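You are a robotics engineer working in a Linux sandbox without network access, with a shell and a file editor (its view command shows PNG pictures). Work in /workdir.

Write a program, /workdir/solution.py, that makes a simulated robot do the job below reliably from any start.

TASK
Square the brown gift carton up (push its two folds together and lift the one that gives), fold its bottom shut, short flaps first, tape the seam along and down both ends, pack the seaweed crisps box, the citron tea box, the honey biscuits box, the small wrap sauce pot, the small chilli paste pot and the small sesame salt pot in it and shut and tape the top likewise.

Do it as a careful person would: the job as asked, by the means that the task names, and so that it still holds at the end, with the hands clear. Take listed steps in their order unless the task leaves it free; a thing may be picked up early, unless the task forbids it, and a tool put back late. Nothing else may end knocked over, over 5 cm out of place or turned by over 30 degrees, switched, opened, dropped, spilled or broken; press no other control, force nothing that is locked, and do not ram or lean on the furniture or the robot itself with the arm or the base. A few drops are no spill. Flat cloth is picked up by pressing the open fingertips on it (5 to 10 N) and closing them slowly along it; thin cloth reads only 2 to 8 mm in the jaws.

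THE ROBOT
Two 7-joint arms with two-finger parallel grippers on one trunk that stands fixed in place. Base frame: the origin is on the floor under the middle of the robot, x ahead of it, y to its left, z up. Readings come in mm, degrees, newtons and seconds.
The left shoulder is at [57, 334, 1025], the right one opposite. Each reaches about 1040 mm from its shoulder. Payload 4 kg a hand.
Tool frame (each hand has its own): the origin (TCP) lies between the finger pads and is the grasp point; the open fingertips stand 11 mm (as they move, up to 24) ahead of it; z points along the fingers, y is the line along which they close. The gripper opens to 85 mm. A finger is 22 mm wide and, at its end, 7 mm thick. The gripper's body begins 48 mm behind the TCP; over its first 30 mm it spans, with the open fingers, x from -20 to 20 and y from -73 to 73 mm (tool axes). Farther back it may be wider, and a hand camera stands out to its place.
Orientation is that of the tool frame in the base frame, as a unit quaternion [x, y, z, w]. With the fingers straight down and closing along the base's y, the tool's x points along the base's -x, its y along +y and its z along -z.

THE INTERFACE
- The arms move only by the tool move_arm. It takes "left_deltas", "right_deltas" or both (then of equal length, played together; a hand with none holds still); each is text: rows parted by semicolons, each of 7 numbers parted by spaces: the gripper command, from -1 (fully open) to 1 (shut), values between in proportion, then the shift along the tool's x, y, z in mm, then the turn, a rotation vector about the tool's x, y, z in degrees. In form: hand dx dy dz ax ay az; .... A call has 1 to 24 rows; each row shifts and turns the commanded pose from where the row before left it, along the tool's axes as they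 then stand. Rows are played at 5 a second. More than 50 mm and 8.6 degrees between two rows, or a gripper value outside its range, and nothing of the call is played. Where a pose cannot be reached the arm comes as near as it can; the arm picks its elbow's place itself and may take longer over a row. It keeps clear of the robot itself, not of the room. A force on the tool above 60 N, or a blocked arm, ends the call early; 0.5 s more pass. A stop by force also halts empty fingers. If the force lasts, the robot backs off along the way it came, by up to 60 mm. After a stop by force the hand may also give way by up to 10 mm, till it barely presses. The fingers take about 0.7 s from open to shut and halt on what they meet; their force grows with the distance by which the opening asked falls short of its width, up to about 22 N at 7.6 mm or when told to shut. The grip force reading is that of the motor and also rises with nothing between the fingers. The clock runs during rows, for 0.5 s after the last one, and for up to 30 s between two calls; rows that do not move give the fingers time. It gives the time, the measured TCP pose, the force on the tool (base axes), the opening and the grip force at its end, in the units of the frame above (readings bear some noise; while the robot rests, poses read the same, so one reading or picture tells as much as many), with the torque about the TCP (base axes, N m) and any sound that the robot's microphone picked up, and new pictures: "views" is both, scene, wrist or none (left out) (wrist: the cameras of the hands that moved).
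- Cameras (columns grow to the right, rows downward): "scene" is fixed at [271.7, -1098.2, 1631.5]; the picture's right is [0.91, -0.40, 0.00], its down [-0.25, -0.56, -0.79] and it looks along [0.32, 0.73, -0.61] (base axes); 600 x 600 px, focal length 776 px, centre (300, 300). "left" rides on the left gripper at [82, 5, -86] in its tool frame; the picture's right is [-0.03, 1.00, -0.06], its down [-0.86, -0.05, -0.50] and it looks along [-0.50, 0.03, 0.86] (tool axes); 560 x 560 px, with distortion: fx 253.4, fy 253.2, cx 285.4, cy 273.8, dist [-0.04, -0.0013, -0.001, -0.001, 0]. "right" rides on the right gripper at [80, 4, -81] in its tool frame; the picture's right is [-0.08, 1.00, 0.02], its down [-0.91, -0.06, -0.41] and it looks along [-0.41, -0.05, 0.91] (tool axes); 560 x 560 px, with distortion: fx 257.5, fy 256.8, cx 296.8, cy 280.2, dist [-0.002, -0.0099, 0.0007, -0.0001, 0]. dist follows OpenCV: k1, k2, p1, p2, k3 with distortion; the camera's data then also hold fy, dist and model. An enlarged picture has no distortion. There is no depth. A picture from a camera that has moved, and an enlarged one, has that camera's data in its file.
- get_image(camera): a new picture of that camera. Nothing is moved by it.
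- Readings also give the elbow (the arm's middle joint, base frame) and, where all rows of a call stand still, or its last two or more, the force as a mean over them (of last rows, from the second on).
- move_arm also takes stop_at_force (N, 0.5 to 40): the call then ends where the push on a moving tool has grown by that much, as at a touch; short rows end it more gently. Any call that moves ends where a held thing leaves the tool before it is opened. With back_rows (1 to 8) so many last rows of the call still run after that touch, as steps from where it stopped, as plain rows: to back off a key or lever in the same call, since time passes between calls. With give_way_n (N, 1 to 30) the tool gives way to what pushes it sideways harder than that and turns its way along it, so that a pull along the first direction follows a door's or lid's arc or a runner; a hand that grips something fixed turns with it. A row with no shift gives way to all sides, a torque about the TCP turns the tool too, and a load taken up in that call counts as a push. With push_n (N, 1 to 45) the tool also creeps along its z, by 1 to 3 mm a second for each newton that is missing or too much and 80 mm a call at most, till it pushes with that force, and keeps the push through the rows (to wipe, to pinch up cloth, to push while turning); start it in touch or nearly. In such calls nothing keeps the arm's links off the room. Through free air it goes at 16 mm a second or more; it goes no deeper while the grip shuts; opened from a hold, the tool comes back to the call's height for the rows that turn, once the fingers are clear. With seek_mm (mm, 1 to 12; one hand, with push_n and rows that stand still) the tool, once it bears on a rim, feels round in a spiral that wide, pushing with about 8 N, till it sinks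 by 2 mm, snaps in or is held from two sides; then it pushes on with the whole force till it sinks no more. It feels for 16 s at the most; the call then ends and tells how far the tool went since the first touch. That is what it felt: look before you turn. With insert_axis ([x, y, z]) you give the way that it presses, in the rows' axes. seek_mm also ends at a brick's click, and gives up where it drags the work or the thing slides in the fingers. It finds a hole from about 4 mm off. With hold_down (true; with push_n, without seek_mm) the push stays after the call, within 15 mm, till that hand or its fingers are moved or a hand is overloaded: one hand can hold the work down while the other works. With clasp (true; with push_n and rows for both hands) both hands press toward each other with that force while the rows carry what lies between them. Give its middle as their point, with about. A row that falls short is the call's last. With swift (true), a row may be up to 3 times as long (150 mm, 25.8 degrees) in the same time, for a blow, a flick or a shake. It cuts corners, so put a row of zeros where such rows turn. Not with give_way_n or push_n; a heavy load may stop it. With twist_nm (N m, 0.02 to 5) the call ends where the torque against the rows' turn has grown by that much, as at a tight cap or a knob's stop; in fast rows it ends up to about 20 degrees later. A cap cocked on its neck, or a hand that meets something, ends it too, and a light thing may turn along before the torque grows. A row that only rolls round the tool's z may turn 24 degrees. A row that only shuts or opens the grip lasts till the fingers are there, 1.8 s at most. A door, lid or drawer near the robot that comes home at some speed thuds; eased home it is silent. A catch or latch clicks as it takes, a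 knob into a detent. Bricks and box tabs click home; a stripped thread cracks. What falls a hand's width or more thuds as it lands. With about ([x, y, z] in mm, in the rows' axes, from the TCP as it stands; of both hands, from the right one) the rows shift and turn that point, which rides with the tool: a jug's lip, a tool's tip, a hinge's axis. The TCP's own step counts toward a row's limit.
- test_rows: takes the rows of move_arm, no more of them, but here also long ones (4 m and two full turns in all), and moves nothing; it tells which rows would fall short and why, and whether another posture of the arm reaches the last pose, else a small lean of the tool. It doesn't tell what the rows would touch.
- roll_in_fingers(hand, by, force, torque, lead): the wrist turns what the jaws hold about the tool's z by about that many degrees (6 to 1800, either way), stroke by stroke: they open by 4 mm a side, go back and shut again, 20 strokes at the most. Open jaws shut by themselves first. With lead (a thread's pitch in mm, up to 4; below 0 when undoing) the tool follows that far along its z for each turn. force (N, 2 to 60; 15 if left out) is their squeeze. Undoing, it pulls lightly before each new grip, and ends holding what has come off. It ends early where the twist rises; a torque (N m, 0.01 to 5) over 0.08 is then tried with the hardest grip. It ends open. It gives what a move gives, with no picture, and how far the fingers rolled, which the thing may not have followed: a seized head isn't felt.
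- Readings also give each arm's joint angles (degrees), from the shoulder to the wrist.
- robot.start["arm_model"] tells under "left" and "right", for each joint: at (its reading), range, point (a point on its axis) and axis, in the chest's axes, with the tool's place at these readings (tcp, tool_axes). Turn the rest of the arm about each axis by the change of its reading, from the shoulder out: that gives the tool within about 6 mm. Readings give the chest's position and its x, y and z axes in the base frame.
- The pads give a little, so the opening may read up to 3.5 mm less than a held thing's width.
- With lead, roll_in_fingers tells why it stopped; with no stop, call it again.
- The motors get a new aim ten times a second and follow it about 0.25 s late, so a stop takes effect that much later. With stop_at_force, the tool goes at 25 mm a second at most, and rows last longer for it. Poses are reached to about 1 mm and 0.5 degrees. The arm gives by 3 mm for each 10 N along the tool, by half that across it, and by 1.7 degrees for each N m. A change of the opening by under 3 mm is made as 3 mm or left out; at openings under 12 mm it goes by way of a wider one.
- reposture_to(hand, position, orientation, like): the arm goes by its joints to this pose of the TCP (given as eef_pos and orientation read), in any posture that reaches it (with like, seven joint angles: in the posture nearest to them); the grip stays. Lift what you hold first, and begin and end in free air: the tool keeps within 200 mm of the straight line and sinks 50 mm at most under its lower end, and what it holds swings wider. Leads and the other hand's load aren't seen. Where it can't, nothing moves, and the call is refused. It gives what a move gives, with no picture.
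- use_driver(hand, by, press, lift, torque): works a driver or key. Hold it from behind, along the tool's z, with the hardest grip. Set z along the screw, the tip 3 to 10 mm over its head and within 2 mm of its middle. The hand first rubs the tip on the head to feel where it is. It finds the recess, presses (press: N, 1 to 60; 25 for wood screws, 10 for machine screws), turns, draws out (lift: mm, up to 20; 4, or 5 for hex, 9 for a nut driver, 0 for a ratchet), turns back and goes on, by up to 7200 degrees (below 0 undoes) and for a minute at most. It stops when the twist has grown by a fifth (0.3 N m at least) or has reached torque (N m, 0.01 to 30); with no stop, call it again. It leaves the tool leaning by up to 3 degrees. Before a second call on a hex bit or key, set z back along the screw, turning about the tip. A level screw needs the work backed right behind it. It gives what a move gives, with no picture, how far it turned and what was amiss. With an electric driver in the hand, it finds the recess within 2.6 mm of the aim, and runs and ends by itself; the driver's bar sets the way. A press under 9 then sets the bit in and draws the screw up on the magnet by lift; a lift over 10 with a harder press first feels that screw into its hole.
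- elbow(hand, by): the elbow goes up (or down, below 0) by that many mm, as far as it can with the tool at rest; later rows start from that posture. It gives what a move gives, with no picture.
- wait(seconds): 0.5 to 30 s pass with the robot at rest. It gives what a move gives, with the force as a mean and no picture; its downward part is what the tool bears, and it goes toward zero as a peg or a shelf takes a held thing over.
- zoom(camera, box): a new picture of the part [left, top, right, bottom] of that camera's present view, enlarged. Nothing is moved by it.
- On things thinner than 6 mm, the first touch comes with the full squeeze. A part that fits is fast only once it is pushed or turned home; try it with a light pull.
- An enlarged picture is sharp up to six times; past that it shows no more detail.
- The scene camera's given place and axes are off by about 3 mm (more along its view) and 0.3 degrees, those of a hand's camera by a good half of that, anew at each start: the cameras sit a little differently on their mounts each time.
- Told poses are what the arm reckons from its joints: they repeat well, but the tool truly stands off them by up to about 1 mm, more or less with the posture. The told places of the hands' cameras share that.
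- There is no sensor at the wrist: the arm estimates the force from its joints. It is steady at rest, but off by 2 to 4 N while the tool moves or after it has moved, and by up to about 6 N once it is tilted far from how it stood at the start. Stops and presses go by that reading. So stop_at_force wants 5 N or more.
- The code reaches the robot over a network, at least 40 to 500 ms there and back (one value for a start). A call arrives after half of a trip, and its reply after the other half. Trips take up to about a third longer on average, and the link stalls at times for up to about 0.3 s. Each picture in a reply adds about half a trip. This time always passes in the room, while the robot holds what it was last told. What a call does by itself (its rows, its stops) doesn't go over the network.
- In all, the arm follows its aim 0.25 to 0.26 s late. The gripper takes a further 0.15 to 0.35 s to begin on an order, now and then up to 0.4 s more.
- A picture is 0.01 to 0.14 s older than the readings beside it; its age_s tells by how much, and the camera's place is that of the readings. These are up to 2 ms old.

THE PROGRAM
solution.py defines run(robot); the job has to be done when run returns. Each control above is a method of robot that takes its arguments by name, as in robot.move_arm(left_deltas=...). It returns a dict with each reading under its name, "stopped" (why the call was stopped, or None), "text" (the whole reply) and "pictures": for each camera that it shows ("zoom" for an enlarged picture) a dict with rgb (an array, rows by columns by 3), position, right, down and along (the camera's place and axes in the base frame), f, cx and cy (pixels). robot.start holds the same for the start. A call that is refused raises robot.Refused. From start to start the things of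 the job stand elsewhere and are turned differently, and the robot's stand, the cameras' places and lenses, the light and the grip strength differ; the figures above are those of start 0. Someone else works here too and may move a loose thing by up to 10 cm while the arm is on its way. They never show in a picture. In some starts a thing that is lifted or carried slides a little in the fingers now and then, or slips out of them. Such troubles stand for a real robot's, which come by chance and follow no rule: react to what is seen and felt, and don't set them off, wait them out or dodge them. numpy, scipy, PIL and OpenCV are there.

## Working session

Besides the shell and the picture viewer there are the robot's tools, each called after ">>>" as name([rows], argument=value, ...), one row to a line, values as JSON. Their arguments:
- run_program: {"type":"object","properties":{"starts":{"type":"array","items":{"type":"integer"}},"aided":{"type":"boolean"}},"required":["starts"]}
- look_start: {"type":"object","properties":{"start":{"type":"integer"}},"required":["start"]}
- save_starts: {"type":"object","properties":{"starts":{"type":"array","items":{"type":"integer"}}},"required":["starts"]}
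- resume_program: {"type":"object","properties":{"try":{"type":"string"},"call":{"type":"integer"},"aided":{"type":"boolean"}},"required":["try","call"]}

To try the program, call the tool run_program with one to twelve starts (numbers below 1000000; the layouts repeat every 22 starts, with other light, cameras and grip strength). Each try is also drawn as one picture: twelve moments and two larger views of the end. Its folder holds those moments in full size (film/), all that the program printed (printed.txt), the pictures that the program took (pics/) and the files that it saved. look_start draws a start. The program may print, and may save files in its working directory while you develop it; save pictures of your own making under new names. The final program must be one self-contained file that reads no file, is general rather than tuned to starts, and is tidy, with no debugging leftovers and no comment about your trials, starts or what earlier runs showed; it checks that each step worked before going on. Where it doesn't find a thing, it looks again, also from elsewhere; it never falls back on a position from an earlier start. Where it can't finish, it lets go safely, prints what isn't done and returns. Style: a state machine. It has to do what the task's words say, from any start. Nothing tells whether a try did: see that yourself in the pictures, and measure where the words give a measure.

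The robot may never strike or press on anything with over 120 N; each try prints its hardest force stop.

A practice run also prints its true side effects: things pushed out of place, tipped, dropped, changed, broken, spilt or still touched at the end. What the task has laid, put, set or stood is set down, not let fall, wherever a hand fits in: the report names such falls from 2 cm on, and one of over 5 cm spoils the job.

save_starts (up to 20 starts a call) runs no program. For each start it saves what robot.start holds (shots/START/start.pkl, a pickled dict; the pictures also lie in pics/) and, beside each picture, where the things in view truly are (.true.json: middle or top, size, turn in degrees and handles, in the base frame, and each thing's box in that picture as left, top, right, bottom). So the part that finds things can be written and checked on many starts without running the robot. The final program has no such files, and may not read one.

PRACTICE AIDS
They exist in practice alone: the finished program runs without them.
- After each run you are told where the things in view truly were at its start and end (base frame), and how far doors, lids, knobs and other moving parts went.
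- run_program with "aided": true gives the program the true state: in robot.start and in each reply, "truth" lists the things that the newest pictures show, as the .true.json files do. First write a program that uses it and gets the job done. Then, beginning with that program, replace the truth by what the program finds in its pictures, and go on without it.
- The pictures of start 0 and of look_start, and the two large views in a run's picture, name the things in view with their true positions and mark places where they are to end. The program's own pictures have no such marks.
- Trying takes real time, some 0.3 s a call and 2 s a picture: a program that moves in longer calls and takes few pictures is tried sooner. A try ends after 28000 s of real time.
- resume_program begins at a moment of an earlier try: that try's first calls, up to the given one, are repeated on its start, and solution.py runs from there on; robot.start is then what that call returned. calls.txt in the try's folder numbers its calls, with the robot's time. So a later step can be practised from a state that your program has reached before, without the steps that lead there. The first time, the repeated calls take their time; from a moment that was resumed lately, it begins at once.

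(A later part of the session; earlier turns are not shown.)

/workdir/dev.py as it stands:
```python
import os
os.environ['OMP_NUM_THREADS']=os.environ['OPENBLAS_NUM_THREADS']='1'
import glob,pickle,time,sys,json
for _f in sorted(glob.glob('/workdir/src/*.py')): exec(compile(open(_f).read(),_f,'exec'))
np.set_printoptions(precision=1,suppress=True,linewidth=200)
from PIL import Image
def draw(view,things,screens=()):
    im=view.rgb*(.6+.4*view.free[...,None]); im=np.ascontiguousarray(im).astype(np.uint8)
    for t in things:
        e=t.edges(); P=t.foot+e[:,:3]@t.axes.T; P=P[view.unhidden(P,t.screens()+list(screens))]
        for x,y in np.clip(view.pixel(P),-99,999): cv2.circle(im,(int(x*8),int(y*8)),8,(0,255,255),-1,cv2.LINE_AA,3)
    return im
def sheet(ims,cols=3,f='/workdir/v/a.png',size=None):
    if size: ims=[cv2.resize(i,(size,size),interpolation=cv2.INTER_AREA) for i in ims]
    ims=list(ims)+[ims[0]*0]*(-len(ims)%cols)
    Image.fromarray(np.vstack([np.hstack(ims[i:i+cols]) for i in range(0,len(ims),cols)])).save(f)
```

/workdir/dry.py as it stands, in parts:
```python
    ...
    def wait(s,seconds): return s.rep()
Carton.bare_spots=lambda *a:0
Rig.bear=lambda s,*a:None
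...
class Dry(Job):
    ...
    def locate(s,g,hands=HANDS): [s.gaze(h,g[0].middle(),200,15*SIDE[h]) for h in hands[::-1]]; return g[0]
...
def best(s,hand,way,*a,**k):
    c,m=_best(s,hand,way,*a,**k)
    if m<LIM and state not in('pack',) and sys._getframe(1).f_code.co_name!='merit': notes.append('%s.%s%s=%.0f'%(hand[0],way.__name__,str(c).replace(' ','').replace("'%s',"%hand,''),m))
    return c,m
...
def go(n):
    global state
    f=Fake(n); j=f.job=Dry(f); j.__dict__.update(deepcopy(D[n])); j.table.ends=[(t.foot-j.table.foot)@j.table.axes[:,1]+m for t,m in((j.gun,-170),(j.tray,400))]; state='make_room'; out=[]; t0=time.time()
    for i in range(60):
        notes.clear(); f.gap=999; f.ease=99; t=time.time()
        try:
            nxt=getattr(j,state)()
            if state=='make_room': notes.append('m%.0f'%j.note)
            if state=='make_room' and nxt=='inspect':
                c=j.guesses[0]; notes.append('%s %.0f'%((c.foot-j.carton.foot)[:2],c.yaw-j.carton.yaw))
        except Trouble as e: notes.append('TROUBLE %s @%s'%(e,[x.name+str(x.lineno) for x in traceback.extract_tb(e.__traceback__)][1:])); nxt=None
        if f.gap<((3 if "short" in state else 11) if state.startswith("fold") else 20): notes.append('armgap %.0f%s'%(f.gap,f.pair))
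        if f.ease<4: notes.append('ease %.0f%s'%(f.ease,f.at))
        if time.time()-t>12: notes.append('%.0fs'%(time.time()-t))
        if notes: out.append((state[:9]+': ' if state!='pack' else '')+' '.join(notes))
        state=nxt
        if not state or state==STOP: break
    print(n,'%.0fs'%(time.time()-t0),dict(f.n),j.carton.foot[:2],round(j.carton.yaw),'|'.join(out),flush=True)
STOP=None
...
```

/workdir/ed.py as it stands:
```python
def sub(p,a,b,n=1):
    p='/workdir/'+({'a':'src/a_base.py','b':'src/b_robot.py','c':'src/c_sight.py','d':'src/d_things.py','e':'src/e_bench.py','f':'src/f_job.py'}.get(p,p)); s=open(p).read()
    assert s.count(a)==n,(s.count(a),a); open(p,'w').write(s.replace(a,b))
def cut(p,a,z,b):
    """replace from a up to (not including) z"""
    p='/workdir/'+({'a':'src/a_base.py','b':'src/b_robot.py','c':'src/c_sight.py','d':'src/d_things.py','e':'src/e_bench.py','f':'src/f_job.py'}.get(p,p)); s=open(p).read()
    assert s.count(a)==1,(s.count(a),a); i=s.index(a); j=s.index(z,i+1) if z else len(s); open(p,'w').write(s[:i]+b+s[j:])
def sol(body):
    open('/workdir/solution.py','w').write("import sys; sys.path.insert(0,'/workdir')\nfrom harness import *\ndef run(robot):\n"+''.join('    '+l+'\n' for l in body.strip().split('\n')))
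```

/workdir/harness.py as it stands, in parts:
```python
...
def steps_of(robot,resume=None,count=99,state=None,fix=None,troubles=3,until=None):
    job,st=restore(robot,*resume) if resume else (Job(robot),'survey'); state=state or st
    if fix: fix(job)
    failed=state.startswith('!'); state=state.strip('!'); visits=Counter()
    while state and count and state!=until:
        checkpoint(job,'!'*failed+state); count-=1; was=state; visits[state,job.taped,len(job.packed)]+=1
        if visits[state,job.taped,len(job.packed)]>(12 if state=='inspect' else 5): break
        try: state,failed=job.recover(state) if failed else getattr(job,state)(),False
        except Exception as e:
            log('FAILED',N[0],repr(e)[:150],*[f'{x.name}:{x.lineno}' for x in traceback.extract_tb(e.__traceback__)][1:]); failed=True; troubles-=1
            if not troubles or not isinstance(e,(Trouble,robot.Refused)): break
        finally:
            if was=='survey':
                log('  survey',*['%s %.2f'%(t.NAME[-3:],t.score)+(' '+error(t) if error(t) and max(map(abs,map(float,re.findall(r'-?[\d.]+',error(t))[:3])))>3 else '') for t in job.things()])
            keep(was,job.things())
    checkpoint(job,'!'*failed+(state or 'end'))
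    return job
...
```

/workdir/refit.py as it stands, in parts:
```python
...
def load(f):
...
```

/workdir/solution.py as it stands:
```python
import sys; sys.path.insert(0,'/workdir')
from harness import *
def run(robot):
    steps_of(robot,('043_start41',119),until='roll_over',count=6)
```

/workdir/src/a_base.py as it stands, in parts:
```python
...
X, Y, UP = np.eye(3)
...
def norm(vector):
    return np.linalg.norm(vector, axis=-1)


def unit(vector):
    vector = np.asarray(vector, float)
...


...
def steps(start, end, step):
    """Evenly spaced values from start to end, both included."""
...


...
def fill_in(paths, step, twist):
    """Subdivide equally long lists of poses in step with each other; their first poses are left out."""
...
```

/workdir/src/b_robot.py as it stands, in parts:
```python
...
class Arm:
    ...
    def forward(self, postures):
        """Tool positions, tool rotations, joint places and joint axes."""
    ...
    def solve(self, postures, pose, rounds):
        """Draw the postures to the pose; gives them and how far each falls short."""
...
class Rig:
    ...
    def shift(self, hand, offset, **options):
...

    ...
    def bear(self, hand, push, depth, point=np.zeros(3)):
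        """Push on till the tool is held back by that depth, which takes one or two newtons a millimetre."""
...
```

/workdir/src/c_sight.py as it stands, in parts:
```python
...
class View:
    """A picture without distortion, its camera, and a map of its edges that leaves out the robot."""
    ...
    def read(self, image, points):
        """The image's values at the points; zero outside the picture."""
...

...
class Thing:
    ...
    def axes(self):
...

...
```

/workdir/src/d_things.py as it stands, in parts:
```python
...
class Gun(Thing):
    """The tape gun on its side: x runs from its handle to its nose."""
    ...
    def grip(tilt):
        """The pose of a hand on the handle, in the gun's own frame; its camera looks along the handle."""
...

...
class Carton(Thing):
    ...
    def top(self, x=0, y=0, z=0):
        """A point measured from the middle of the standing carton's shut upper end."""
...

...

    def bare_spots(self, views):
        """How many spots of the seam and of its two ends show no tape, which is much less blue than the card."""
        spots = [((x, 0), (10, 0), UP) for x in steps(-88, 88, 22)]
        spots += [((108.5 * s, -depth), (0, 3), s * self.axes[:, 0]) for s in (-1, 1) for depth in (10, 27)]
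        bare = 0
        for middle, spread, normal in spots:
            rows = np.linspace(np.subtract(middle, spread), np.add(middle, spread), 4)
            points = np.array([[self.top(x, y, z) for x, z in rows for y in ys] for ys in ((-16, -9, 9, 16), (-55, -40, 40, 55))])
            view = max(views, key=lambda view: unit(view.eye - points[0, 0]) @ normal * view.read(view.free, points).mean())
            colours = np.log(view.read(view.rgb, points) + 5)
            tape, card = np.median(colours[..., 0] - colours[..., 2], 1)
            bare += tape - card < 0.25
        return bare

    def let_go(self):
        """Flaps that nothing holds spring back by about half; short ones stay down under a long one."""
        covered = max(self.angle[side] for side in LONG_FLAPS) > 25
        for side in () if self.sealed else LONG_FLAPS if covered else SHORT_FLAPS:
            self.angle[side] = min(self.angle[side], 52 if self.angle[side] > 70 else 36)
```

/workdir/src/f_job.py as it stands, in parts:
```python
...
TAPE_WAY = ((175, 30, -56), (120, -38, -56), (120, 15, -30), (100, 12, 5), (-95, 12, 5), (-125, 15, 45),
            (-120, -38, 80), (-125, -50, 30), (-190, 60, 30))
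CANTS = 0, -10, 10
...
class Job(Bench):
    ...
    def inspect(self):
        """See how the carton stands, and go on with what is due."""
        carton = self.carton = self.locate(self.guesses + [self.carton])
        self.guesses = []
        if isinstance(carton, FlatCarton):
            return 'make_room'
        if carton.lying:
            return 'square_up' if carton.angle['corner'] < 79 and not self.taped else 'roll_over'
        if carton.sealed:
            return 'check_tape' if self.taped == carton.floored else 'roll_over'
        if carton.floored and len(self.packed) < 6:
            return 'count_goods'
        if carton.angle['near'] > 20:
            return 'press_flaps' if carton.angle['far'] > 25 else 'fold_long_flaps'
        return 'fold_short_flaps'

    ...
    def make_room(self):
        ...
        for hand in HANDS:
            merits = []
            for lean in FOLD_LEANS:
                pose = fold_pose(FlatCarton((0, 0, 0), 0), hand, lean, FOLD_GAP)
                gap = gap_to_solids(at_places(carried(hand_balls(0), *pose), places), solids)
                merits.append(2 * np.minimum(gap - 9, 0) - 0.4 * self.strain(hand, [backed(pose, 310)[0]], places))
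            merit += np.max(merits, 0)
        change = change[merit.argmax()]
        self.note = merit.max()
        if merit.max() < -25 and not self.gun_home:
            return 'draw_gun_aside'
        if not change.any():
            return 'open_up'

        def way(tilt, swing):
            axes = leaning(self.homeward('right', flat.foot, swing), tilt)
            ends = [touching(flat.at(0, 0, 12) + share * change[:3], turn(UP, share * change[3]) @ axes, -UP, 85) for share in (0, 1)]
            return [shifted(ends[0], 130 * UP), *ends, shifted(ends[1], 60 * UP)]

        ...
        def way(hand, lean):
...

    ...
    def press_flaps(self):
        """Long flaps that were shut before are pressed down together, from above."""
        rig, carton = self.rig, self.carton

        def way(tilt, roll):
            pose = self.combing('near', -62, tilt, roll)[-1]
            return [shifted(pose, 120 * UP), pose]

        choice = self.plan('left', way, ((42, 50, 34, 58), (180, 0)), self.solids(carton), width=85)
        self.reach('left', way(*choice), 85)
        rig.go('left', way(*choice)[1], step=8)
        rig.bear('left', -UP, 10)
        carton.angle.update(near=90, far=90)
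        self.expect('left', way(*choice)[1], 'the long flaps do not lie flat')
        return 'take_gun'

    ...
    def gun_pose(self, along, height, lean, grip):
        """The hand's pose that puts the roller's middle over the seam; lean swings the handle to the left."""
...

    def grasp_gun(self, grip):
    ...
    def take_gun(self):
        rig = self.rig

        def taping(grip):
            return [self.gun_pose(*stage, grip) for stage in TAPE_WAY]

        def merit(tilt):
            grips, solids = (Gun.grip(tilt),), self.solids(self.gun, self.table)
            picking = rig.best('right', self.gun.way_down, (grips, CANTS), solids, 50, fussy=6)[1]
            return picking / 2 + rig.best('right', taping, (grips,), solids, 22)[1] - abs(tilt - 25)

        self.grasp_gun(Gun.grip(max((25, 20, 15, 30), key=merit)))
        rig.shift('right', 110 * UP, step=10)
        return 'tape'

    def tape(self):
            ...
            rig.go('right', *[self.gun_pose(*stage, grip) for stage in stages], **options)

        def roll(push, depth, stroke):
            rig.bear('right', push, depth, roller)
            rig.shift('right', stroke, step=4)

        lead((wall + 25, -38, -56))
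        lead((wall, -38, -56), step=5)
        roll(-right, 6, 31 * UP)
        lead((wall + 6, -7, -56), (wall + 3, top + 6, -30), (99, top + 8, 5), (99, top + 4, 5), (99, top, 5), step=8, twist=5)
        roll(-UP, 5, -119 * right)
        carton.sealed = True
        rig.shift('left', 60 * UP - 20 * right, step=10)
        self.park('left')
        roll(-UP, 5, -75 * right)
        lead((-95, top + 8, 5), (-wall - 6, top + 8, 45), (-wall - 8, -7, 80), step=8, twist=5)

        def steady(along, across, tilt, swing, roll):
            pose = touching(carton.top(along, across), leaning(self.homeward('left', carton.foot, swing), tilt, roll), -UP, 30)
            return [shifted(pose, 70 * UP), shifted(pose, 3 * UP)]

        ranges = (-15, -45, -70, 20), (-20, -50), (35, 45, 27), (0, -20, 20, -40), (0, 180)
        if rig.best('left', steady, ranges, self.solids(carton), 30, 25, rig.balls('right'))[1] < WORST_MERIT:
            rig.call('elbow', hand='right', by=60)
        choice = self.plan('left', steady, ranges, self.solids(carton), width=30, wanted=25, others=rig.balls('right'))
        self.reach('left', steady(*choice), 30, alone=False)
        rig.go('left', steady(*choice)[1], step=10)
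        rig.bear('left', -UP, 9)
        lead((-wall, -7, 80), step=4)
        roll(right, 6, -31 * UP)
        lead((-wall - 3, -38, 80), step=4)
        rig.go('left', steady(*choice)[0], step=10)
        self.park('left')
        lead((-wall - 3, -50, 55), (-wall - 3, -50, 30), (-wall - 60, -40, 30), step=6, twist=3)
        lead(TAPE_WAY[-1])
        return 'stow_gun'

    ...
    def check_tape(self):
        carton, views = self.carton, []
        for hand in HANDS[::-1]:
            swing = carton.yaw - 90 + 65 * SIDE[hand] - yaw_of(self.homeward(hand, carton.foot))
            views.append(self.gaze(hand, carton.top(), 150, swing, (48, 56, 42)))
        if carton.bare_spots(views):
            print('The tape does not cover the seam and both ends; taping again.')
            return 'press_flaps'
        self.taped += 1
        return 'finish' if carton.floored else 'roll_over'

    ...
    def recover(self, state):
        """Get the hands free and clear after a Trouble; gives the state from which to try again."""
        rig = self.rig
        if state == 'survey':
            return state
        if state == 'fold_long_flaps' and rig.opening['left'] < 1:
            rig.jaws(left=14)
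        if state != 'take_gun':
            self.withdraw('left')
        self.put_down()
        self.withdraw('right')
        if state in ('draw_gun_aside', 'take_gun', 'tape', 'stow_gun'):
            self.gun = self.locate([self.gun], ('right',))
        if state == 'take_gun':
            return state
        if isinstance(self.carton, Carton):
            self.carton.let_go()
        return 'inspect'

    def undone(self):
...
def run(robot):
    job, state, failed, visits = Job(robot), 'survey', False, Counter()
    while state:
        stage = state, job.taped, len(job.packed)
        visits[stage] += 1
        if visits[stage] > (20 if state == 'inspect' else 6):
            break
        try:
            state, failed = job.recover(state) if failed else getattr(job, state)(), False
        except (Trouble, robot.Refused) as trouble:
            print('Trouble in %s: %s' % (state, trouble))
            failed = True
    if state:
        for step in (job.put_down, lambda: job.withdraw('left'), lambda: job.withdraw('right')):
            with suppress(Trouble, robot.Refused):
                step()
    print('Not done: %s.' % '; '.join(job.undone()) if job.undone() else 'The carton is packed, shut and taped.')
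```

View /workdir/runs/048_start41/o_180_check_tape.jpg

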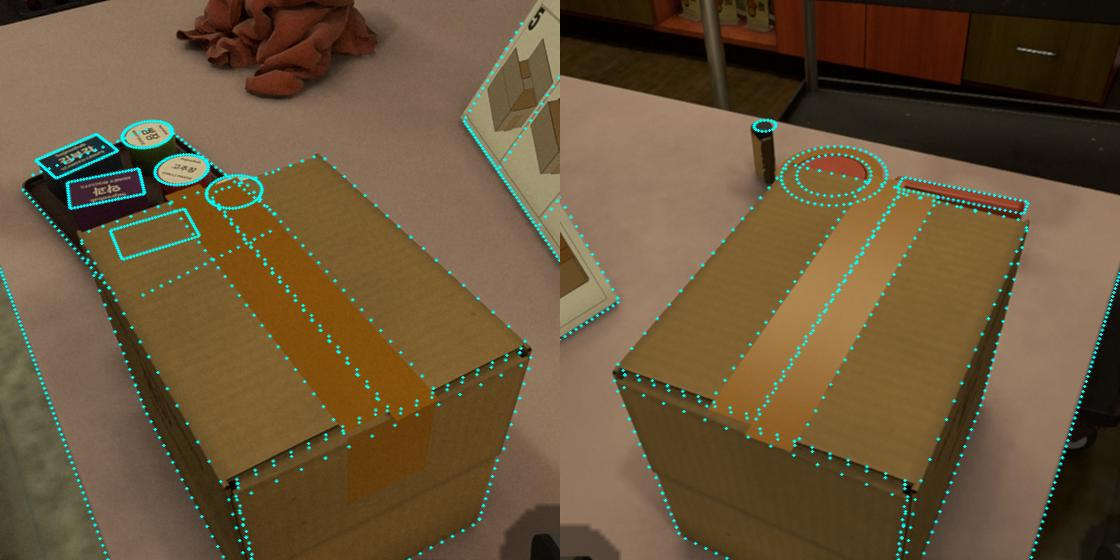

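```bash
cd /workdir; cat > e1.py <<'EOF'
from ed import *
sub('f','roll(-right, 6, 31 * UP)','roll(-right, 8, 31 * UP)')
sub('f','roll(-UP, 5, -119 * right)','roll(-UP, 6, -119 * right)')
sub('f','roll(-UP, 5, -75 * right)','roll(-UP, 6, -75 * right)')
sub('f','roll(right, 6, -31 * UP)','roll(right, 9, -31 * UP)')
sub('f',"rig.bear('left', -UP, 9)","rig.bear('left', -UP, 11)")
cut('f','''        def taping(grip):''','''        rig.shift('right', 110 * UP, step=10)''','''        def taping(tilt):
            return [self.gun_pose(*stage, Gun.grip(tilt)) for stage in TAPE_WAY]

        def merit(tilt):
            solids = self.solids(self.gun, self.table)
            picking = rig.best('right', self.gun.way_down, ((Gun.grip(tilt),), CANTS), solids, 50, fussy=6)[1]
            return picking + sum(rig.best('right', taping, ((tilt + droop,),), solids, 22)[1] for droop in (0, 9)) - abs(tilt - 22)

        self.grasp_gun(Gun.grip(max((22, 17, 12, 27), key=merit)))
''')
sub('f','''        self.note = merit.max()
''','')
cut('dry.py',"            if state=='make_room': notes.append('m","        except Trouble",'')
sub('dry.py','else 20): notes','else 15): notes')
sub('dry.py',"!='merit'"," not in('merit','<genexpr>')")
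sub('dry.py',"    print(n,'%.0fs'%(time.time()-t0),dict(f.n),j.carton.foot[:2],round(j.carton.yaw),","    print(n,")
sub('dry.py',"            nxt=getattr(j,state)()\n","            nxt=getattr(j,state)()\n            if state=='take_gun': out.append('b%.0f/%d'%(np.degrees(np.arcsin(j.grip[1][0,2])),j.cant))\n")
EOF
./py e1.py; DROOP=8 ./py dry.py 2>&1 | cut -c1-330;  DROOP=0 ./py dry.py 2>&1 | grep tape: | cut -c1-330
```

```text
0 b17/0|b22/0|tape: armgap 15[22, 79, 420] ease -19('r', [85, 110, 105, 61, -33, 57, -1], 439)
1 b27/0|tape: ease -97('r', [47, 22, 5, 113, 264, -48, -271], 443)|b27/0|tape: armgap 15[22, 79, 420]
2 b17/0|b22/0|tape: armgap 15[22, 79, 420] ease -18('r', [88, 109, 103, 70, -33, 52, 1], 439)
3 b27/0|tape: ease -99('r', [30, 21, -13, 116, 270, -53, -274], 443)|b27/0|tape: l.steadyNone=-inf elbow armgap 15[22, 79, 420]
4 b22/0|b22/0|tape: armgap 15[22, 79, 420] ease -15('r', [83, 107, 101, 54, -26, 59, -6], 439)
5 b22/0|b22/0|tape: armgap 15[22, 79, 420] ease -15('r', [84, 106, 104, 45, -26, 64, -8], 439)
6 b27/0|b22/0|tape: armgap 15[22, 79, 420]
7 b27/-10|b22/-10
8 b22/0|b22/0|tape: armgap 15[22, 79, 420]
9 b22/0|b22/0|tape: armgap 15[22, 79, 420]
10 b22/0|tape: ease 1('r', [85, 93, 86, 53, -3, 61, -11], 440)|b22/0|tape: armgap 15[22, 79, 420] ease -6('r', [-87, 101, -86, 105, 79, 16, -35], 416)
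11 b17/0|roll_over: r.way(0,(48,1),5)=-32 r.way(16,(55,-1),5)=-22|b22/0|tape: armgap 15[22, 79, 420] ease -17('r', [89, 109, 97, 77, -30, 43, 1], 439)
12 b22/0|b22/0|tape: armgap 15[22, 79, 420]
13 b22/0|b17/0|tape: armgap 15[22, 79, 420]
14 b22/0|b22/0|tape: armgap 15[22, 79, 420]
15 b22/0|roll_over: r.way(0,(55,-1),5)=-68 r.way(16,(55,-1),5)=-21|b22/0|tape: armgap 15[22, 79, 420] ease -15('r', [90, 106, 102, 51, -25, 59, -7], 439)
16 b27/0|b22/0|tape: armgap 15[22, 79, 420]
17 b27/0|roll_over: r.way(0,(55,-1),5)=-21|b22/0|tape: armgap 15[22, 79, 420]
18 b22/0|tape: ease 2('r', [86, 92, 85, 40, -1, 69, -12], 440)|b22/0|tape: armgap 15[22, 79, 420]
19 b22/0|tape: ease 1('r', [90, 93, 86, 70, -4, 49, -10], 440)|b22/0|tape: armgap 15[22, 79, 420]
20 b22/0|tape: ease -6('r', [94, 99, 93, 87, -21, 37, 2], 440)|b22/0|tape: armgap 15[22, 79, 420]
21 b27/0|tape: ease -62('r', [84, 38, 62, 104, 220, -23, -236], 443)|b22/0|tape: armgap 15[22, 79, 420]
1 b27/0|b27/0|tape: armgap 11[-3, -8, 441]
3 b27/0|b27/0|tape: l.steadyNone=-inf elbow
17 b27/0|tape: l.steady(-45,-50,35,-20,0)=-21 l.steady(-45,-50,35,-20,0)=-21|roll_over: r.way(0,(55,-1),5)=-21|b22/0
```

```bash
cd /workdir; cat > t1.py <<'EOF'
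from dev import *
st=pickle.load(open('shots/7/start.pkl','rb')); arm=Arm(st['arm_model']['right'],np.array(st['chest position'])); print(st['arm_model']['right']['range'])
for run,key in(('045_start7','run:1[0-3]'),('045_start10','run:1[0-3]'),('045_start13','run:1[0-3]'),('045_start17','run:1[0-3]'),('048_start41','(lead|roll):')):
    Q=[np.array(re.search(r' r p.*q\[(.*?)\]',l).group(1).split(),float) for l in open(f'runs/{run}/moves.txt') if re.search(key,l) and ' r p' in l]
    Q=Q[-4:] if '045' in run else Q
    print(run); q=np.radians(Q[0])
    for a,b in zip(Q,Q[1:]):
        poses=[tuple(x[0] for x in arm.forward(np.radians(k))[:2]) for k in(a,b)]
        for p in fill_in([poses],5,2)[0]: q=arm.solve(np.atleast_2d(q),p,6)[0][0]
        if np.abs(a-b).max()>8: print('  ',b.astype(int),np.degrees(q).astype(int))
EOF
./py t1.py
```

```text
[[-175.0, 175.0], [-126.0, 126.0], [-175.0, 175.0], [2.0, 145.0], [-175.0, 175.0], [-117.0, 117.0], [-175.0, 175.0]]
045_start7
   [-34  12 -13 120  48 -22 -30] [-38  12 -18 119  46 -21 -27]
   [  75   66   33   93 -100  -57  108] [ 61  61   9  92 -87 -74 106]
   [  71   24   35  101 -104  -40  101] [ 48  21   3 100 -95 -51  98]
045_start10
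   [  5  12   5 123   7 -20  -1] [ -2  12  -4 122   1 -19   5]
   [  76   71   25   70 -106  -67  124] [ 70  69  13  69 -97 -73 122]
   [  72   34   24   84 -112  -49  107] [  62   32    8   83 -104  -55  104]
045_start13
   [ -1  17 -22 116 -39 -22  42] [ -2  17 -23 115 -39 -22  43]
   [ 67  77  -6  47 -85 -85 137] [ 66  77  -8  47 -82 -86 137]
   [ 55  43 -18  65 -94 -71 112] [ 53  43 -21  64 -91 -72 111]
045_start17
   [-50  15 -25 117  59 -22 -36] [-53  15 -29 116  57 -20 -34]
   [ 73  64  33 101 -94 -56 100] [ 55  59   5 100 -81 -77 100]
   [ 69  20  35 106 -98 -38  98] [ 41  18  -1 105 -90 -50  96]
048_start41
   [-47  16 -26 114  82 -22 -78] [-47  16 -26 114  81 -21 -77]
   [  4   7  10 118  37  -6 -32] [  0   7   4 117  31  -5 -26]
   [ 62  12  59 118   4  -3 -12] [ 61  11  58 117  -1  -3  -6]
   [ 80  23  71 112  -4   3 -18] [ 80  23  71 112  -9   3 -12]
   [ 90  63  82  84  -3  36 -17] [ 90  62  81  84  -2  35 -17]
   [ 87  87  80  64   6  54 -15] [ 87  87  80  64   5  53 -14]
   [ 90  60  78  96  -6  21 -22] [ 90  60  78  96  -7  21 -20]
   [ 89  51  81  79  -6  39 -19] [ 89  51  81  79  -6  39 -18]
```

```bash
cd /workdir; cat > e1.py <<'EOF'
from ed import *
cut('d','''    def bare_spots(self, views):''','''    def let_go(self):''','''    def tape_contrast(self, views):
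        """For spots along the seam and down both ends, how much they differ in colour from the card on either side."""
        spots = [((x, 0), (8, 0), UP) for x in steps(-92, 92, 21)]
        spots += [((108.5 * s, -depth), (0, 3), s * self.axes[:, 0]) for s in (-1, 1) for depth in (13, 32)]
        for middle, spread, normal in spots:
            rows, contrasts = np.linspace(np.subtract(middle, spread), np.add(middle, spread), 7), [0]
            points = np.array([[self.top(x, y + dy, z) for x, z in rows for dy in steps(-10, 10, 2)] for y in (0, -43, 43)])
            for view in views:
                if unit(view.eye - points[0, 0]) @ normal > 0.15:
                    colours = np.median(np.log(view.read(view.rgb, points) + 5), 1)
                    contrasts.append(norm(colours[1:] - colours[0]).min())
            yield max(contrasts)

''')
sub('f','if carton.bare_spots(views):','if min(carton.tape_contrast(views)) < 0.15:')
sub('dry.py','Carton.bare_spots=lambda *a:0','Carton.tape_contrast=lambda *a:[1]')
EOF
./py e1.py; cat > tc.py <<'EOF'
from dev import *
for f in sorted(glob.glob('runs/%s*/v_*check_tape.pkl'%(sys.argv[1:] or [''])[0])):
    raws,things=pickle.load(open(f,'rb'))[:2]; C=[t for t in things if isinstance(t,Carton)][0]
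    print(f[5:-15],(np.array(list(C.tape_contrast([View(*r) for r in raws])))*100).astype(int))
EOF
./py tc.py
```

```text
043_start23/v_223 [61 60 63 48 60 60 66 69 74 72 64 60 33 33]
043_start23/v_293 [58 63 64 47 60 65 68 71 73 75 61 59 38 35]
043_start23/v_362 [58 61 61 48 62 67 68 70 73 75 60 61 35 33]
043_start23/v_432 [58 62 59 47 63 67 68 69 72 73 59 59 34 28]
043_start23/v_500 [58 61 58 46 64 67 67 69 72 74 59 59 37 31]
043_start41/v_182 [63 37  9  8  4  4  2  4 34 70  1  2  5  1]
043_start41/v_210 [77 37  6  4  3  3  3  4 39 69  1  1  2  1]
043_start41/v_237 [76 38  6  5  3  3  3  5 40 69  0  0  3  1]
048_start41/v_180 [ 97  99  97  99 100 105 110 112 118 114   4   4  61  57]
```

```bash
cd /workdir; cat > e1.py <<'EOF'
from ed import *
sub('f','''        rig.go('left', way(*choice)[1], step=8)
        rig.bear('left', -UP, 10)
''','''        rig.go('left', way(*choice)[1], step=8)
        for depth in (10,) if carton.sealed else (18, 12):
            rig.bear('left', -UP, depth)
''')
sub('f','''        carton.sealed = True
''','''        self.guesses = [deepcopy(carton)]
        self.guesses[0].sealed = True
''')
sub('f','''        carton = self.carton = self.locate(self.guesses + [self.carton])
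''','''        if isinstance(self.carton, Carton):
            self.carton.let_go()
        carton = self.carton = self.locate(self.guesses + [self.carton])
''')
sub('f','''        if state == 'take_gun':
            return state
        if isinstance(self.carton, Carton):
            self.carton.let_go()
        return 'inspect'
''','''        return state if state == 'take_gun' else 'inspect'
''')
sub('d','''            self.angle[side] = min(self.angle[side], 52 if self.angle[side] > 70 else 36)''','''            self.angle[side] *= 0.58 if self.angle[side] > 59 else 1''')
sub('f',"else 6):","else 10):")
sub('harness.py',"(12 if state=='inspect' else 5)","(14 if state=='inspect' else 7)")
sol('steps_of(robot,troubles=5)')
EOF
./py e1.py; ./py dry.py 0 1; for d in runs/045*; do stat -c '%y %n' $d/solution.py $d/film.png | cut -c12-19,36-; done
```

```text
0 b17/0|b22/0
1 b27/0|b27/0|tape: armgap 11[-3, -8, 445]
05:58:11 runs/045_start10/solution.py
00:00:00 runs/045_start10/film.png
05:58:12 runs/045_start13/solution.py
00:00:00 runs/045_start13/film.png
05:58:11 runs/045_start17/solution.py
00:00:00 runs/045_start17/film.png
05:58:12 runs/045_start2/solution.py
00:00:00 runs/045_start2/film.png
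05:58:26 runs/045_start20/solution.py
00:00:00 runs/045_start20/film.png
05:58:27 runs/045_start7/solution.py
00:00:00 runs/045_start7/film.png
```

>>> run_program(starts=[25,29,32,35], aided=true)

```text
start 25: the program ran to its end; ended at 610 s after 185 calls; force stops 0; side effects: none; picture: runs/049_start25/film.png
truly, at the start (base frame, mm): brown gift carton middle [630.0, -364.0, 735.0], turned -102.0 degrees; seaweed crisps box middle [736.0, -89.0, 755.0], turned -132.0 degrees; brown gift carton inside top [591.0, -356.0, 817.0], turned -102.0 degrees; citron tea box middle [691.0, -151.0, 755.0], turned 145.0 degrees; honey biscuits box middle [761.0, -7.0, 755.0], turned -25.0 degrees; small wrap sauce pot middle [692.0, 34.0, 755.0], turned -154.0 degrees; small chilli paste pot middle [629.0, -97.0, 755.0], turned 115.0 degrees; small sesame salt pot middle [650.0, -27.0, 755.0], turned 130.0 degrees; brown gift carton back bottom flap middle [513.0, -503.0, 744.0], turned to 0.0 degrees (shut 90.0, open 0.0); brown gift carton front bottom flap middle [546.0, -346.0, 735.0], turned to 0.0 degrees (shut 90.0, open 0.0); brown gift carton left bottom flap middle [555.0, -323.0, 742.0], turned to 0.0 degrees (shut 90.0, open 0.0); brown gift carton back wall middle [598.0, -521.0, 744.0], turned to 178.0 degrees (shut 90.0, open 0.0); brown gift carton left wall middle [635.0, -340.0, 742.0], turned to 2.0 degrees (shut 90.0, open 0.0); brown gift carton back top flap middle [682.0, -538.0, 744.0], turned to 0.0 degrees (shut 90.0, open 0.0); brown gift carton left top flap middle [716.0, -356.0, 742.0], turned to 0.0 degrees (shut 90.0, open 0.0); brown gift carton front top flap middle [715.0, -382.0, 735.0], turned to 0.0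 degrees (shut 90.0, open 0.0)
truly, at the end (base frame, mm): brown gift carton middle [721.0, -323.0, 754.0], turned -135.0 degrees; seaweed crisps box middle [736.0, -89.0, 755.0], turned -132.0 degrees; brown gift carton inside top [704.0, -305.0, 842.0], turned -135.0 degrees; citron tea box middle [690.0, -150.0, 755.0], turned 145.0 degrees; honey biscuits box middle [761.0, -7.0, 755.0], turned -25.0 degrees; small wrap sauce pot middle [692.0, 34.0, 755.0], turned -154.0 degrees; small chilli paste pot middle [629.0, -97.0, 755.0], turned 115.0 degrees; small sesame salt pot middle [650.0, -27.0, 755.0], turned 130.0 degrees; brown gift carton right bottom flap middle [595.0, -354.0, 849.0], turned to 0.0 degrees (shut 90.0, open 0.0); brown gift carton back bottom flap middle [674.0, -289.0, 931.0], turned to -1.0 degrees (shut 90.0, open 0.0); brown gift carton right wall middle [653.0, -411.0, 835.0], turned to 86.7 degrees (shut 90.0, open 0.0); brown gift carton back wall middle [735.0, -349.0, 916.0], turned to 93.3 degrees (shut 90.0, open 0.0); brown gift carton front bottom flap middle [661.0, -263.0, 771.0], turned to 2.3 degrees (shut 90.0, open 0.0); brown gift carton left bottom flap middle [745.0, -203.0, 849.0], turned to 1.2 degrees (shut 90.0, open 0.0); brown gift carton right top flap middle [710.0, -469.0, 821.0], turned to -0.0 degrees (shut 90.0, open 0.0); brown gift carton back top flap middle [795.0, -409.0, 901.0], turned to 0.0 degrees (shut 90.0, open 0.0)
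truly, parts that move: brown gift carton back bottom flap turns from 90 (shut) to 0 (open) degrees: 0 at the start, -1 to 0 on the way, -1 at the end; brown gift carton front bottom flap turns from 90 (shut) to 0 (open) degrees: 0 at the start, 0 to 2.3 on the way, 2.3 at the end; brown gift carton left bottom flap turns from 90 (shut) to 0 (open) degrees: 0 at the start, 0 to 1.8 on the way, 1.2 at the end; brown gift carton back wall turns from 90 (shut) to 0 (open) degrees: 178 at the start, 45 to 178 on the way, 93.3 at the end; brown gift carton left wall turns from 90 (shut) to 0 (open) degrees: 2 at the start, 2 to 87.2 on the way, 86.7 at the end; brown gift carton back top flap turns from 90 (shut) to 0 (open) degrees: 0 at the start, 0 to 0 on the way, 0 at the end; brown gift carton left top flap turns from 90 (shut) to 0 (open) degrees: 0 at the start, 0 to 0 on the way, 0 at the end; brown gift carton front top flap turns from 90 (shut) to 0 (open) degrees: 0 at the start, 0 to 1.3 on the way, 1.3 at the end

start 29: the program ran to its end; ended at 550 s after 213 calls; force stops 0; side effects: gift gun is still touched; picture: runs/049_start29/film.png
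truly, at the start (base frame, mm): brown gift carton middle [610.0, -385.0, 743.0], turned -76.0 degrees; seaweed crisps box middle [621.0, 26.0, 763.0], turned -165.0 degrees; brown gift carton inside top [571.0, -394.0, 824.0], turned -76.0 degrees; citron tea box middle [737.0, -97.0, 763.0], turned -163.0 degrees; honey biscuits box middle [678.0, -36.0, 763.0], turned 167.0 degrees; small wrap sauce pot middle [800.0, -20.0, 763.0], turned 4.0 degrees; small chilli paste pot middle [694.0, 86.0, 763.0], turned 31.0 degrees; small sesame salt pot middle [732.0, 24.0, 763.0], turned -8.0 degrees; brown gift carton left bottom flap middle [524.0, -380.0, 749.0], turned to 0.0 degrees (shut 90.0, open 0.0); brown gift carton front bottom flap middle [526.0, -405.0, 743.0], turned to 0.0 degrees (shut 90.0, open 0.0); brown gift carton left wall middle [604.0, -360.0, 749.0], turned to 2.0 degrees (shut 90.0, open 0.0); brown gift carton left top flap middle [684.0, -341.0, 749.0], turned to 0.0 degrees (shut 90.0, open 0.0); brown gift carton front top flap middle [694.0, -364.0, 743.0], turned to 0.0 degrees (shut 90.0, open 0.0); brown gift carton back bottom flap middle [563.0, -560.0, 752.0], turned to 0.0 degrees (shut 90.0, open 0.0); brown gift carton back wall middle [647.0, -540.0, 752.0], turned to 178.0 degrees (shut 90.0, open 0.0); brown gift carton back top flap middle [731.0, -520.0, 752.0], turned to 0.0 degrees (shut 90.0, open 0.0)
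truly, at the end (base frame, mm): brown gift carton middle [546.0, -353.0, 867.0], turned -104.0 degrees; seaweed crisps box middle [621.0, 26.0, 763.0], turned -165.0 degrees; brown gift carton inside top [626.0, -372.0, 907.0], turned -104.0 degrees; citron tea box middle [737.0, -97.0, 763.0], turned -163.0 degrees; honey biscuits box middle [678.0, -36.0, 763.0], turned 167.0 degrees; small wrap sauce pot middle [800.0, -20.0, 763.0], turned 4.0 degrees; small chilli paste pot middle [694.0, 86.0, 763.0], turned 31.0 degrees; small sesame salt pot middle [732.0, 24.0, 763.0], turned -8.0 degrees; red tape gun middle [570.0, -77.0, 1083.0], turned -92.0 degrees; brown gift carton left bottom flap middle [639.0, -311.0, 909.0], turned to 89.9 degrees (shut 90.0, open 0.0); brown gift carton front bottom flap middle [586.0, -363.0, 913.0], turned to 90.2 degrees (shut 90.0, open 0.0); brown gift carton back bottom flap middle [664.0, -388.0, 913.0], turned to 90.2 degrees (shut 90.0, open 0.0); brown gift carton left wall middle [650.0, -272.0, 867.0], turned to 87.6 degrees (shut 90.0, open 0.0); brown gift carton right wall middle [600.0, -479.0, 867.0], turned to 87.6 degrees (shut 90.0, open 0.0); brown gift carton left top flap middle [650.0, -272.0, 785.0], turned to 0.0 degrees (shut 90.0, open 0.0); brown gift carton front top flap middle [546.0, -353.0, 781.0], turned to -0.1 degrees (shut 90.0, open 0.0)
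truly, parts that move: brown gift carton left bottom flap turns from 90 (shut) to 0 (open) degrees: 0 at the start, 0 to 91.3 on the way, 89.9 at the end; brown gift carton front bottom flap turns from 90 (shut) to 0 (open) degrees: 0 at the start, -0.2 to 90.2 on the way, 90.2 at the end; brown gift carton left wall turns from 90 (shut) to 0 (open) degrees: 2 at the start, 2 to 91.7 on the way, 87.6 at the end; brown gift carton left top flap turns from 90 (shut) to 0 (open) degrees: 0 at the start, 0 to 0 on the way, 0 at the end; brown gift carton front top flap turns from 90 (shut) to 0 (open) degrees: 0 at the start, -0.3 to 0.9 on the way, -0.1 at the end; brown gift carton back bottom flap turns from 90 (shut) to 0 (open) degrees: 0 at the start, -3.4 to 90.3 on the way, 90.2 at the end; brown gift carton back wall turns from 90 (shut) to 0 (open) degrees: 178 at the start, 45 to 178 on the way, 92.4 at the end; brown gift carton back top flap turns from 90 (shut) to 0 (open) degrees: 0 at the start, 0 to 2.8 on the way, 2.8 at the end

start 32: the program ran to its end; ended at 1107 s after 442 calls; force stops 0; side effects: gift citron is still touched; gift seaweed is still touched; gift honey is still touched; picture: runs/049_start32/film.png
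truly, at the start (base frame, mm): brown gift carton middle [675.0, -108.0, 734.0], turned -112.0 degrees; seaweed crisps box middle [807.0, 122.0, 754.0], turned 82.0 degrees; brown gift carton inside top [639.0, -94.0, 815.0], turned -112.0 degrees; citron tea box middle [652.0, 158.0, 754.0], turned 76.0 degrees; honey biscuits box middle [730.0, 124.0, 754.0], turned 165.0 degrees; small wrap sauce pot middle [632.0, 75.0, 754.0], turned -100.0 degrees; small chilli paste pot middle [791.0, 31.0, 754.0], turned 107.0 degrees; small sesame salt pot middle [704.0, 48.0, 754.0], turned -167.0 degrees; brown gift carton back bottom flap middle [536.0, -225.0, 743.0], turned to 0.0 degrees (shut 90.0, open 0.0); brown gift carton right bottom flap middle [530.0, -249.0, 737.0], turned to -0.0 degrees (shut 90.0, open 0.0); brown gift carton back wall middle [616.0, -257.0, 743.0], turned to 178.0 degrees (shut 90.0, open 0.0); brown gift carton right wall middle [606.0, -280.0, 737.0], turned to 2.0 degrees (shut 90.0, open 0.0); brown gift carton front bottom flap middle [595.0, -76.0, 734.0], turned to 0.0 degrees (shut 90.0, open 0.0); brown gift carton left bottom flap middle [608.0, -54.0, 740.0], turned to 0.0 degrees (shut 90.0, open 0.0); goods tray middle [713.0, 104.0, 738.0], turned -107.0 degrees; brown gift carton back top flap middle [696.0, -289.0, 743.0], turned to 0.0 degrees (shut 90.0, open 0.0)
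truly, at the end (base frame, mm): brown gift carton middle [721.0, -194.0, 779.0], turned -90.0 degrees; seaweed crisps box middle [639.0, -140.0, 793.0], turned 0.0 degrees; brown gift carton inside top [639.0, -193.0, 740.0], turned -90.0 degrees; citron tea box middle [640.0, -194.0, 816.0], turned 0.0 degrees; honey biscuits box middle [641.0, -249.0, 793.0], turned 1.0 degrees; small wrap sauce pot middle [641.0, -197.0, 754.0], turned 94.0 degrees; small chilli paste pot middle [640.0, -136.0, 757.0], turned 113.0 degrees; small sesame salt pot middle [641.0, -252.0, 757.0], turned 42.0 degrees; brown gift carton front top flap middle [721.0, -194.0, 866.0], turned to 0.1 degrees (shut 90.0, open 0.0); brown gift carton back top flap middle [558.0, -200.0, 866.0], turned to 1.1 degrees (shut 90.0, open 0.0); brown gift carton back wall middle [557.0, -200.0, 779.0], turned to 92.4 degrees (shut 90.0, open 0.0); brown gift carton front bottom flap middle [680.0, -194.0, 734.0], turned to 90.1 degrees (shut 90.0, open 0.0); brown gift carton back bottom flap middle [598.0, -200.0, 734.0], turned to 90.1 degrees (shut 90.0, open 0.0); brown gift carton left top flap middle [639.0, -90.0, 862.0], turned to 0.0 degrees (shut 90.0, open 0.0); brown gift carton left bottom flap middle [641.0, -130.0, 738.0], turned to 89.8 degrees (shut 90.0, open 0.0); brown gift carton right bottom flap middle [637.0, -263.0, 738.0], turned to 89.8 degrees (shut 90.0, open 0.0)
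truly, parts that move: brown gift carton back bottom flap turns from 90 (shut) to 0 (open) degrees: 0 at the start, -1 to 90.3 on the way, 90.1 at the end; brown gift carton right bottom flap turns from 90 (shut) to 0 (open) degrees: -0 at the start, -0 to 91.5 on the way, 89.8 at the end; brown gift carton back wall turns from 90 (shut) to 0 (open) degrees: 178 at the start, 45 to 178 on the way, 92.4 at the end; brown gift carton right wall turns from 90 (shut) to 0 (open) degrees: 2 at the start, 2 to 135 on the way, 87.6 at the end; brown gift carton front bottom flap turns from 90 (shut) to 0 (open) degrees: 0 at the start, -1.6 to 90.3 on the way, 90.1 at the end; brown gift carton left bottom flap turns from 90 (shut) to 0 (open) degrees: 0 at the start, 0 to 91.9 on the way, 89.8 at the end; brown gift carton back top flap turns from 90 (shut) to 0 (open) degrees: 0 at the start, 0 to 1.3 on the way, 1.1 at the end; brown gift carton right top flap turns from 90 (shut) to 0 (open) degrees: -0 at the start, -0 to -0 on the way, 0 at the end

start 35: the program ran to its end; ended at 953 s after 382 calls; force stops 0; side effects: gift wrap broken; picture: runs/049_start35/film.png
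truly, at the start (base frame, mm): brown gift carton middle [646.0, -16.0, 739.0], turned -79.0 degrees; seaweed crisps box middle [583.0, 181.0, 759.0], turned 112.0 degrees; brown gift carton inside top [607.0, -24.0, 820.0], turned -79.0 degrees; citron tea box middle [748.0, 171.0, 759.0], turned -89.0 degrees; honey biscuits box middle [648.0, 179.0, 759.0], turned 108.0 degrees; small wrap sauce pot middle [592.0, 265.0, 759.0], turned 16.0 degrees; small chilli paste pot middle [762.0, 264.0, 759.0], turned 179.0 degrees; small sesame salt pot middle [686.0, 263.0, 759.0], turned -40.0 degrees; goods tray middle [671.0, 217.0, 743.0], turned 84.0 degrees; brown gift carton left bottom flap middle [560.0, -7.0, 745.0], turned to 0.0 degrees (shut 90.0, open 0.0); brown gift carton front bottom flap middle [561.0, -33.0, 739.0], turned to 0.0 degrees (shut 90.0, open 0.0); brown gift carton back bottom flap middle [592.0, -189.0, 748.0], turned to 0.0 degrees (shut 90.0, open 0.0); brown gift carton right bottom flap middle [600.0, -213.0, 741.0], turned to -0.0 degrees (shut 90.0, open 0.0); brown gift carton left wall middle [641.0, 9.0, 745.0], turned to 2.0 degrees (shut 90.0, open 0.0); brown gift carton back wall middle [676.0, -173.0, 748.0], turned to 178.0 degrees (shut 90.0, open 0.0); brown gift carton right wall middle [681.0, -198.0, 741.0], turned to 2.0 degrees (shut 90.0, open 0.0)
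truly, at the end (base frame, mm): brown gift carton middle [735.0, -55.0, 784.0], turned -81.0 degrees; seaweed crisps box middle [584.0, 181.0, 759.0], turned 112.0 degrees; brown gift carton inside top [654.0, -69.0, 745.0], turned -81.0 degrees; citron tea box middle [749.0, 169.0, 759.0], turned -89.0 degrees; honey biscuits box middle [649.0, 177.0, 759.0], turned 107.0 degrees; small wrap sauce pot middle [590.0, 269.0, 759.0], turned 17.0 degrees; small chilli paste pot middle [667.0, -130.0, 762.0], turned 95.0 degrees; small sesame salt pot middle [647.0, -16.0, 762.0], turned 60.0 degrees; goods tray middle [672.0, 216.0, 743.0], turned 84.0 degrees; brown gift carton right top flap middle [673.0, -177.0, 867.0], turned to -0.0 degrees (shut 90.0, open 0.0); brown gift carton back top flap middle [576.0, -88.0, 871.0], turned to 1.2 degrees (shut 90.0, open 0.0); brown gift carton right wall middle [673.0, -177.0, 784.0], turned to 87.6 degrees (shut 90.0, open 0.0); brown gift carton left wall middle [637.0, 34.0, 784.0], turned to 87.6 degrees (shut 90.0, open 0.0); brown gift carton back wall middle [575.0, -88.0, 784.0], turned to 92.4 degrees (shut 90.0, open 0.0); brown gift carton left top flap middle [637.0, 34.0, 867.0], turned to 0.0 degrees (shut 90.0, open 0.0); brown gift carton right bottom flap middle [664.0, -137.0, 742.0], turned to 89.9 degrees (shut 90.0, open 0.0)
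truly, parts that move: brown gift carton left bottom flap turns from 90 (shut) to 0 (open) degrees: 0 at the start, 0 to 92.3 on the way, 89.9 at the end; brown gift carton front bottom flap turns from 90 (shut) to 0 (open) degrees: 0 at the start, 0 to 90.3 on the way, 90.1 at the end; brown gift carton back bottom flap turns from 90 (shut) to 0 (open) degrees: 0 at the start, 0 to 90.3 on the way, 90.1 at the end; brown gift carton right bottom flap turns from 90 (shut) to 0 (open) degrees: -0 at the start, -0 to 91.7 on the way, 89.9 at the end; brown gift carton left wall turns from 90 (shut) to 0 (open) degrees: 2 at the start, 2 to 90.1 on the way, 87.6 at the end; brown gift carton back wall turns from 90 (shut) to 0 (open) degrees: 178 at the start, 45 to 178 on the way, 92.4 at the end; brown gift carton right wall turns from 90 (shut) to 0 (open) degrees: 2 at the start, 2 to 135 on the way, 87.6 at the end; brown gift carton left top flap turns from 90 (shut) to 0 (open) degrees: 0 at the start, 0 to 0 on the way, 0 at the end
```

```bash
cd /workdir; cat > br.sh <<'EOF'
#!/bin/bash
# brief log of a run: states in one line, failures in full
for d in /workdir/runs/${1}*; do echo; echo "== $(basename $d)"; awk '/^[0-9]+ /{s=tolower($2); if(s!="inspect") printf "%s:%s ",$1,substr(s,1,7); t=$3" "$4} /^FAILED/{printf "\n  %s\n",substr($0,1,230)} / grip /{printf "(%s) ",$NF} /heard/&&!/rip|snap/{printf "[%s] ",$0} END{print t}' $d/log.txt; done
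EOF
chmod +x br.sh; ./br.sh 049
```

```text
== 049_start25
0:survey 11:make_ro 22:make_ro 22:open_up 50:square_ 
  FAILED 90 Trouble('the carton is not to be found') inspect:61 g:51 locate:109
90:!inspec 
  FAILED 110 Trouble('the carton is not to be found') inspect:61 g:51 locate:109
110:!inspec 
  FAILED 130 Trouble('the carton is not to be found') inspect:61 g:51 locate:109
130:!inspec 
  FAILED 150 Trouble('the carton is not to be found') inspect:61 g:51 locate:109
150:!inspec 
  FAILED 170 Trouble('the carton is not to be found') inspect:61 g:51 locate:109
170:!inspec t=610 real=789

== 049_start29
0:survey 11:make_ro 23:make_ro 37:make_ro 37:open_up 67:square_ 94:roll_ov 
  FAILED 102 Trouble('the carton is not where it was') roll_over:260 g:51 confirm:118
102:!roll_o 110:roll_ov 129:fold_sh 140:fold_lo 166:take_gu 172:tape (-0.5) 
  FAILED 205 Trouble('the right hand finds nothing to press on') tape:443 roll:416 bear:216
205:!tape 
  FAILED 207 Trouble('the right hand finds no free way to its work') recover:598 put_down:584 stow_gun:454 reach:60 approach:280
207:!tape 
  FAILED 208 Trouble('a pose was out of reach') recover:598 put_down:583 withdraw:78 shift:196 go:193 move:170 heed:180
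208:!tape 
  FAILED 208 Trouble('the right hand finds no free way to its work') recover:598 put_down:584 stow_gun:454 reach:60 approach:280
208:!tape t=550 real=672

== 049_start32
0:survey 12:make_ro 24:make_ro 24:open_up 51:square_ 76:roll_ov 95:fold_sh 106:fold_lo 131:take_gu 138:tape (-0.0) 175:stow_gu 188:check_t 192:roll_ov 212:roll_ov 233:count_g 235:pack 248:pack 264:pack 279:pack 293:pack 306:pack 321:pack 335:pack 
  FAILED 347 Trouble('the right hand met something on its way') pack:538 transfer:552 set_down:561 creep:207
347:!pack 363:count_g 365:pack 
  FAILED 381 Trouble('the right hand met something on its way') pack:538 transfer:552 set_down:561 creep:207
381:!pack 395:count_g 397:pack 
  FAILED 411 Trouble('the right hand met something on its way') pack:538 transfer:552 set_down:561 creep:207
411:!pack 425:count_g 427:pack 
  FAILED 441 Trouble('the right hand met something on its way') pack:538 transfer:552 set_down:561 creep:207
441:!pack 441:!pack t=1107 real=1172

== 049_start35
0:survey 11:make_ro 23:make_ro 36:make_ro 36:open_up 63:square_ 92:roll_ov 112:fold_sh 124:fold_lo 149:take_gu 156:tape (-0.7) 194:stow_gu 207:check_t 212:roll_ov 232:roll_ov 253:count_g 255:pack 270:pack 
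  FAILED 276 Trouble('the pot is not where it was') pack:538 transfer:547 g:51 confirm:118
276:!pack 283:count_g 287:pack 303:pack [   310 transfer:549 heard: crack] 
  FAILED 311 Trouble('the pot is not properly between the fingers') pack:538 transfer:549 take:165
311:!pack 318:count_g 320:pack 333:pack 
  FAILED 341 Trouble('the pot is not properly between the fingers') pack:538 transfer:549 take:165
341:!pack 350:count_g 352:pack 
  FAILED 358 Trouble('the pot is not properly between the fingers') pack:538 transfer:549 take:165
358:!pack 365:count_g 367:pack 
  FAILED 373 Trouble('the pot is not properly between the fingers') pack:538 transfer:549 take:165
373:!pack t=953 real=1029
```

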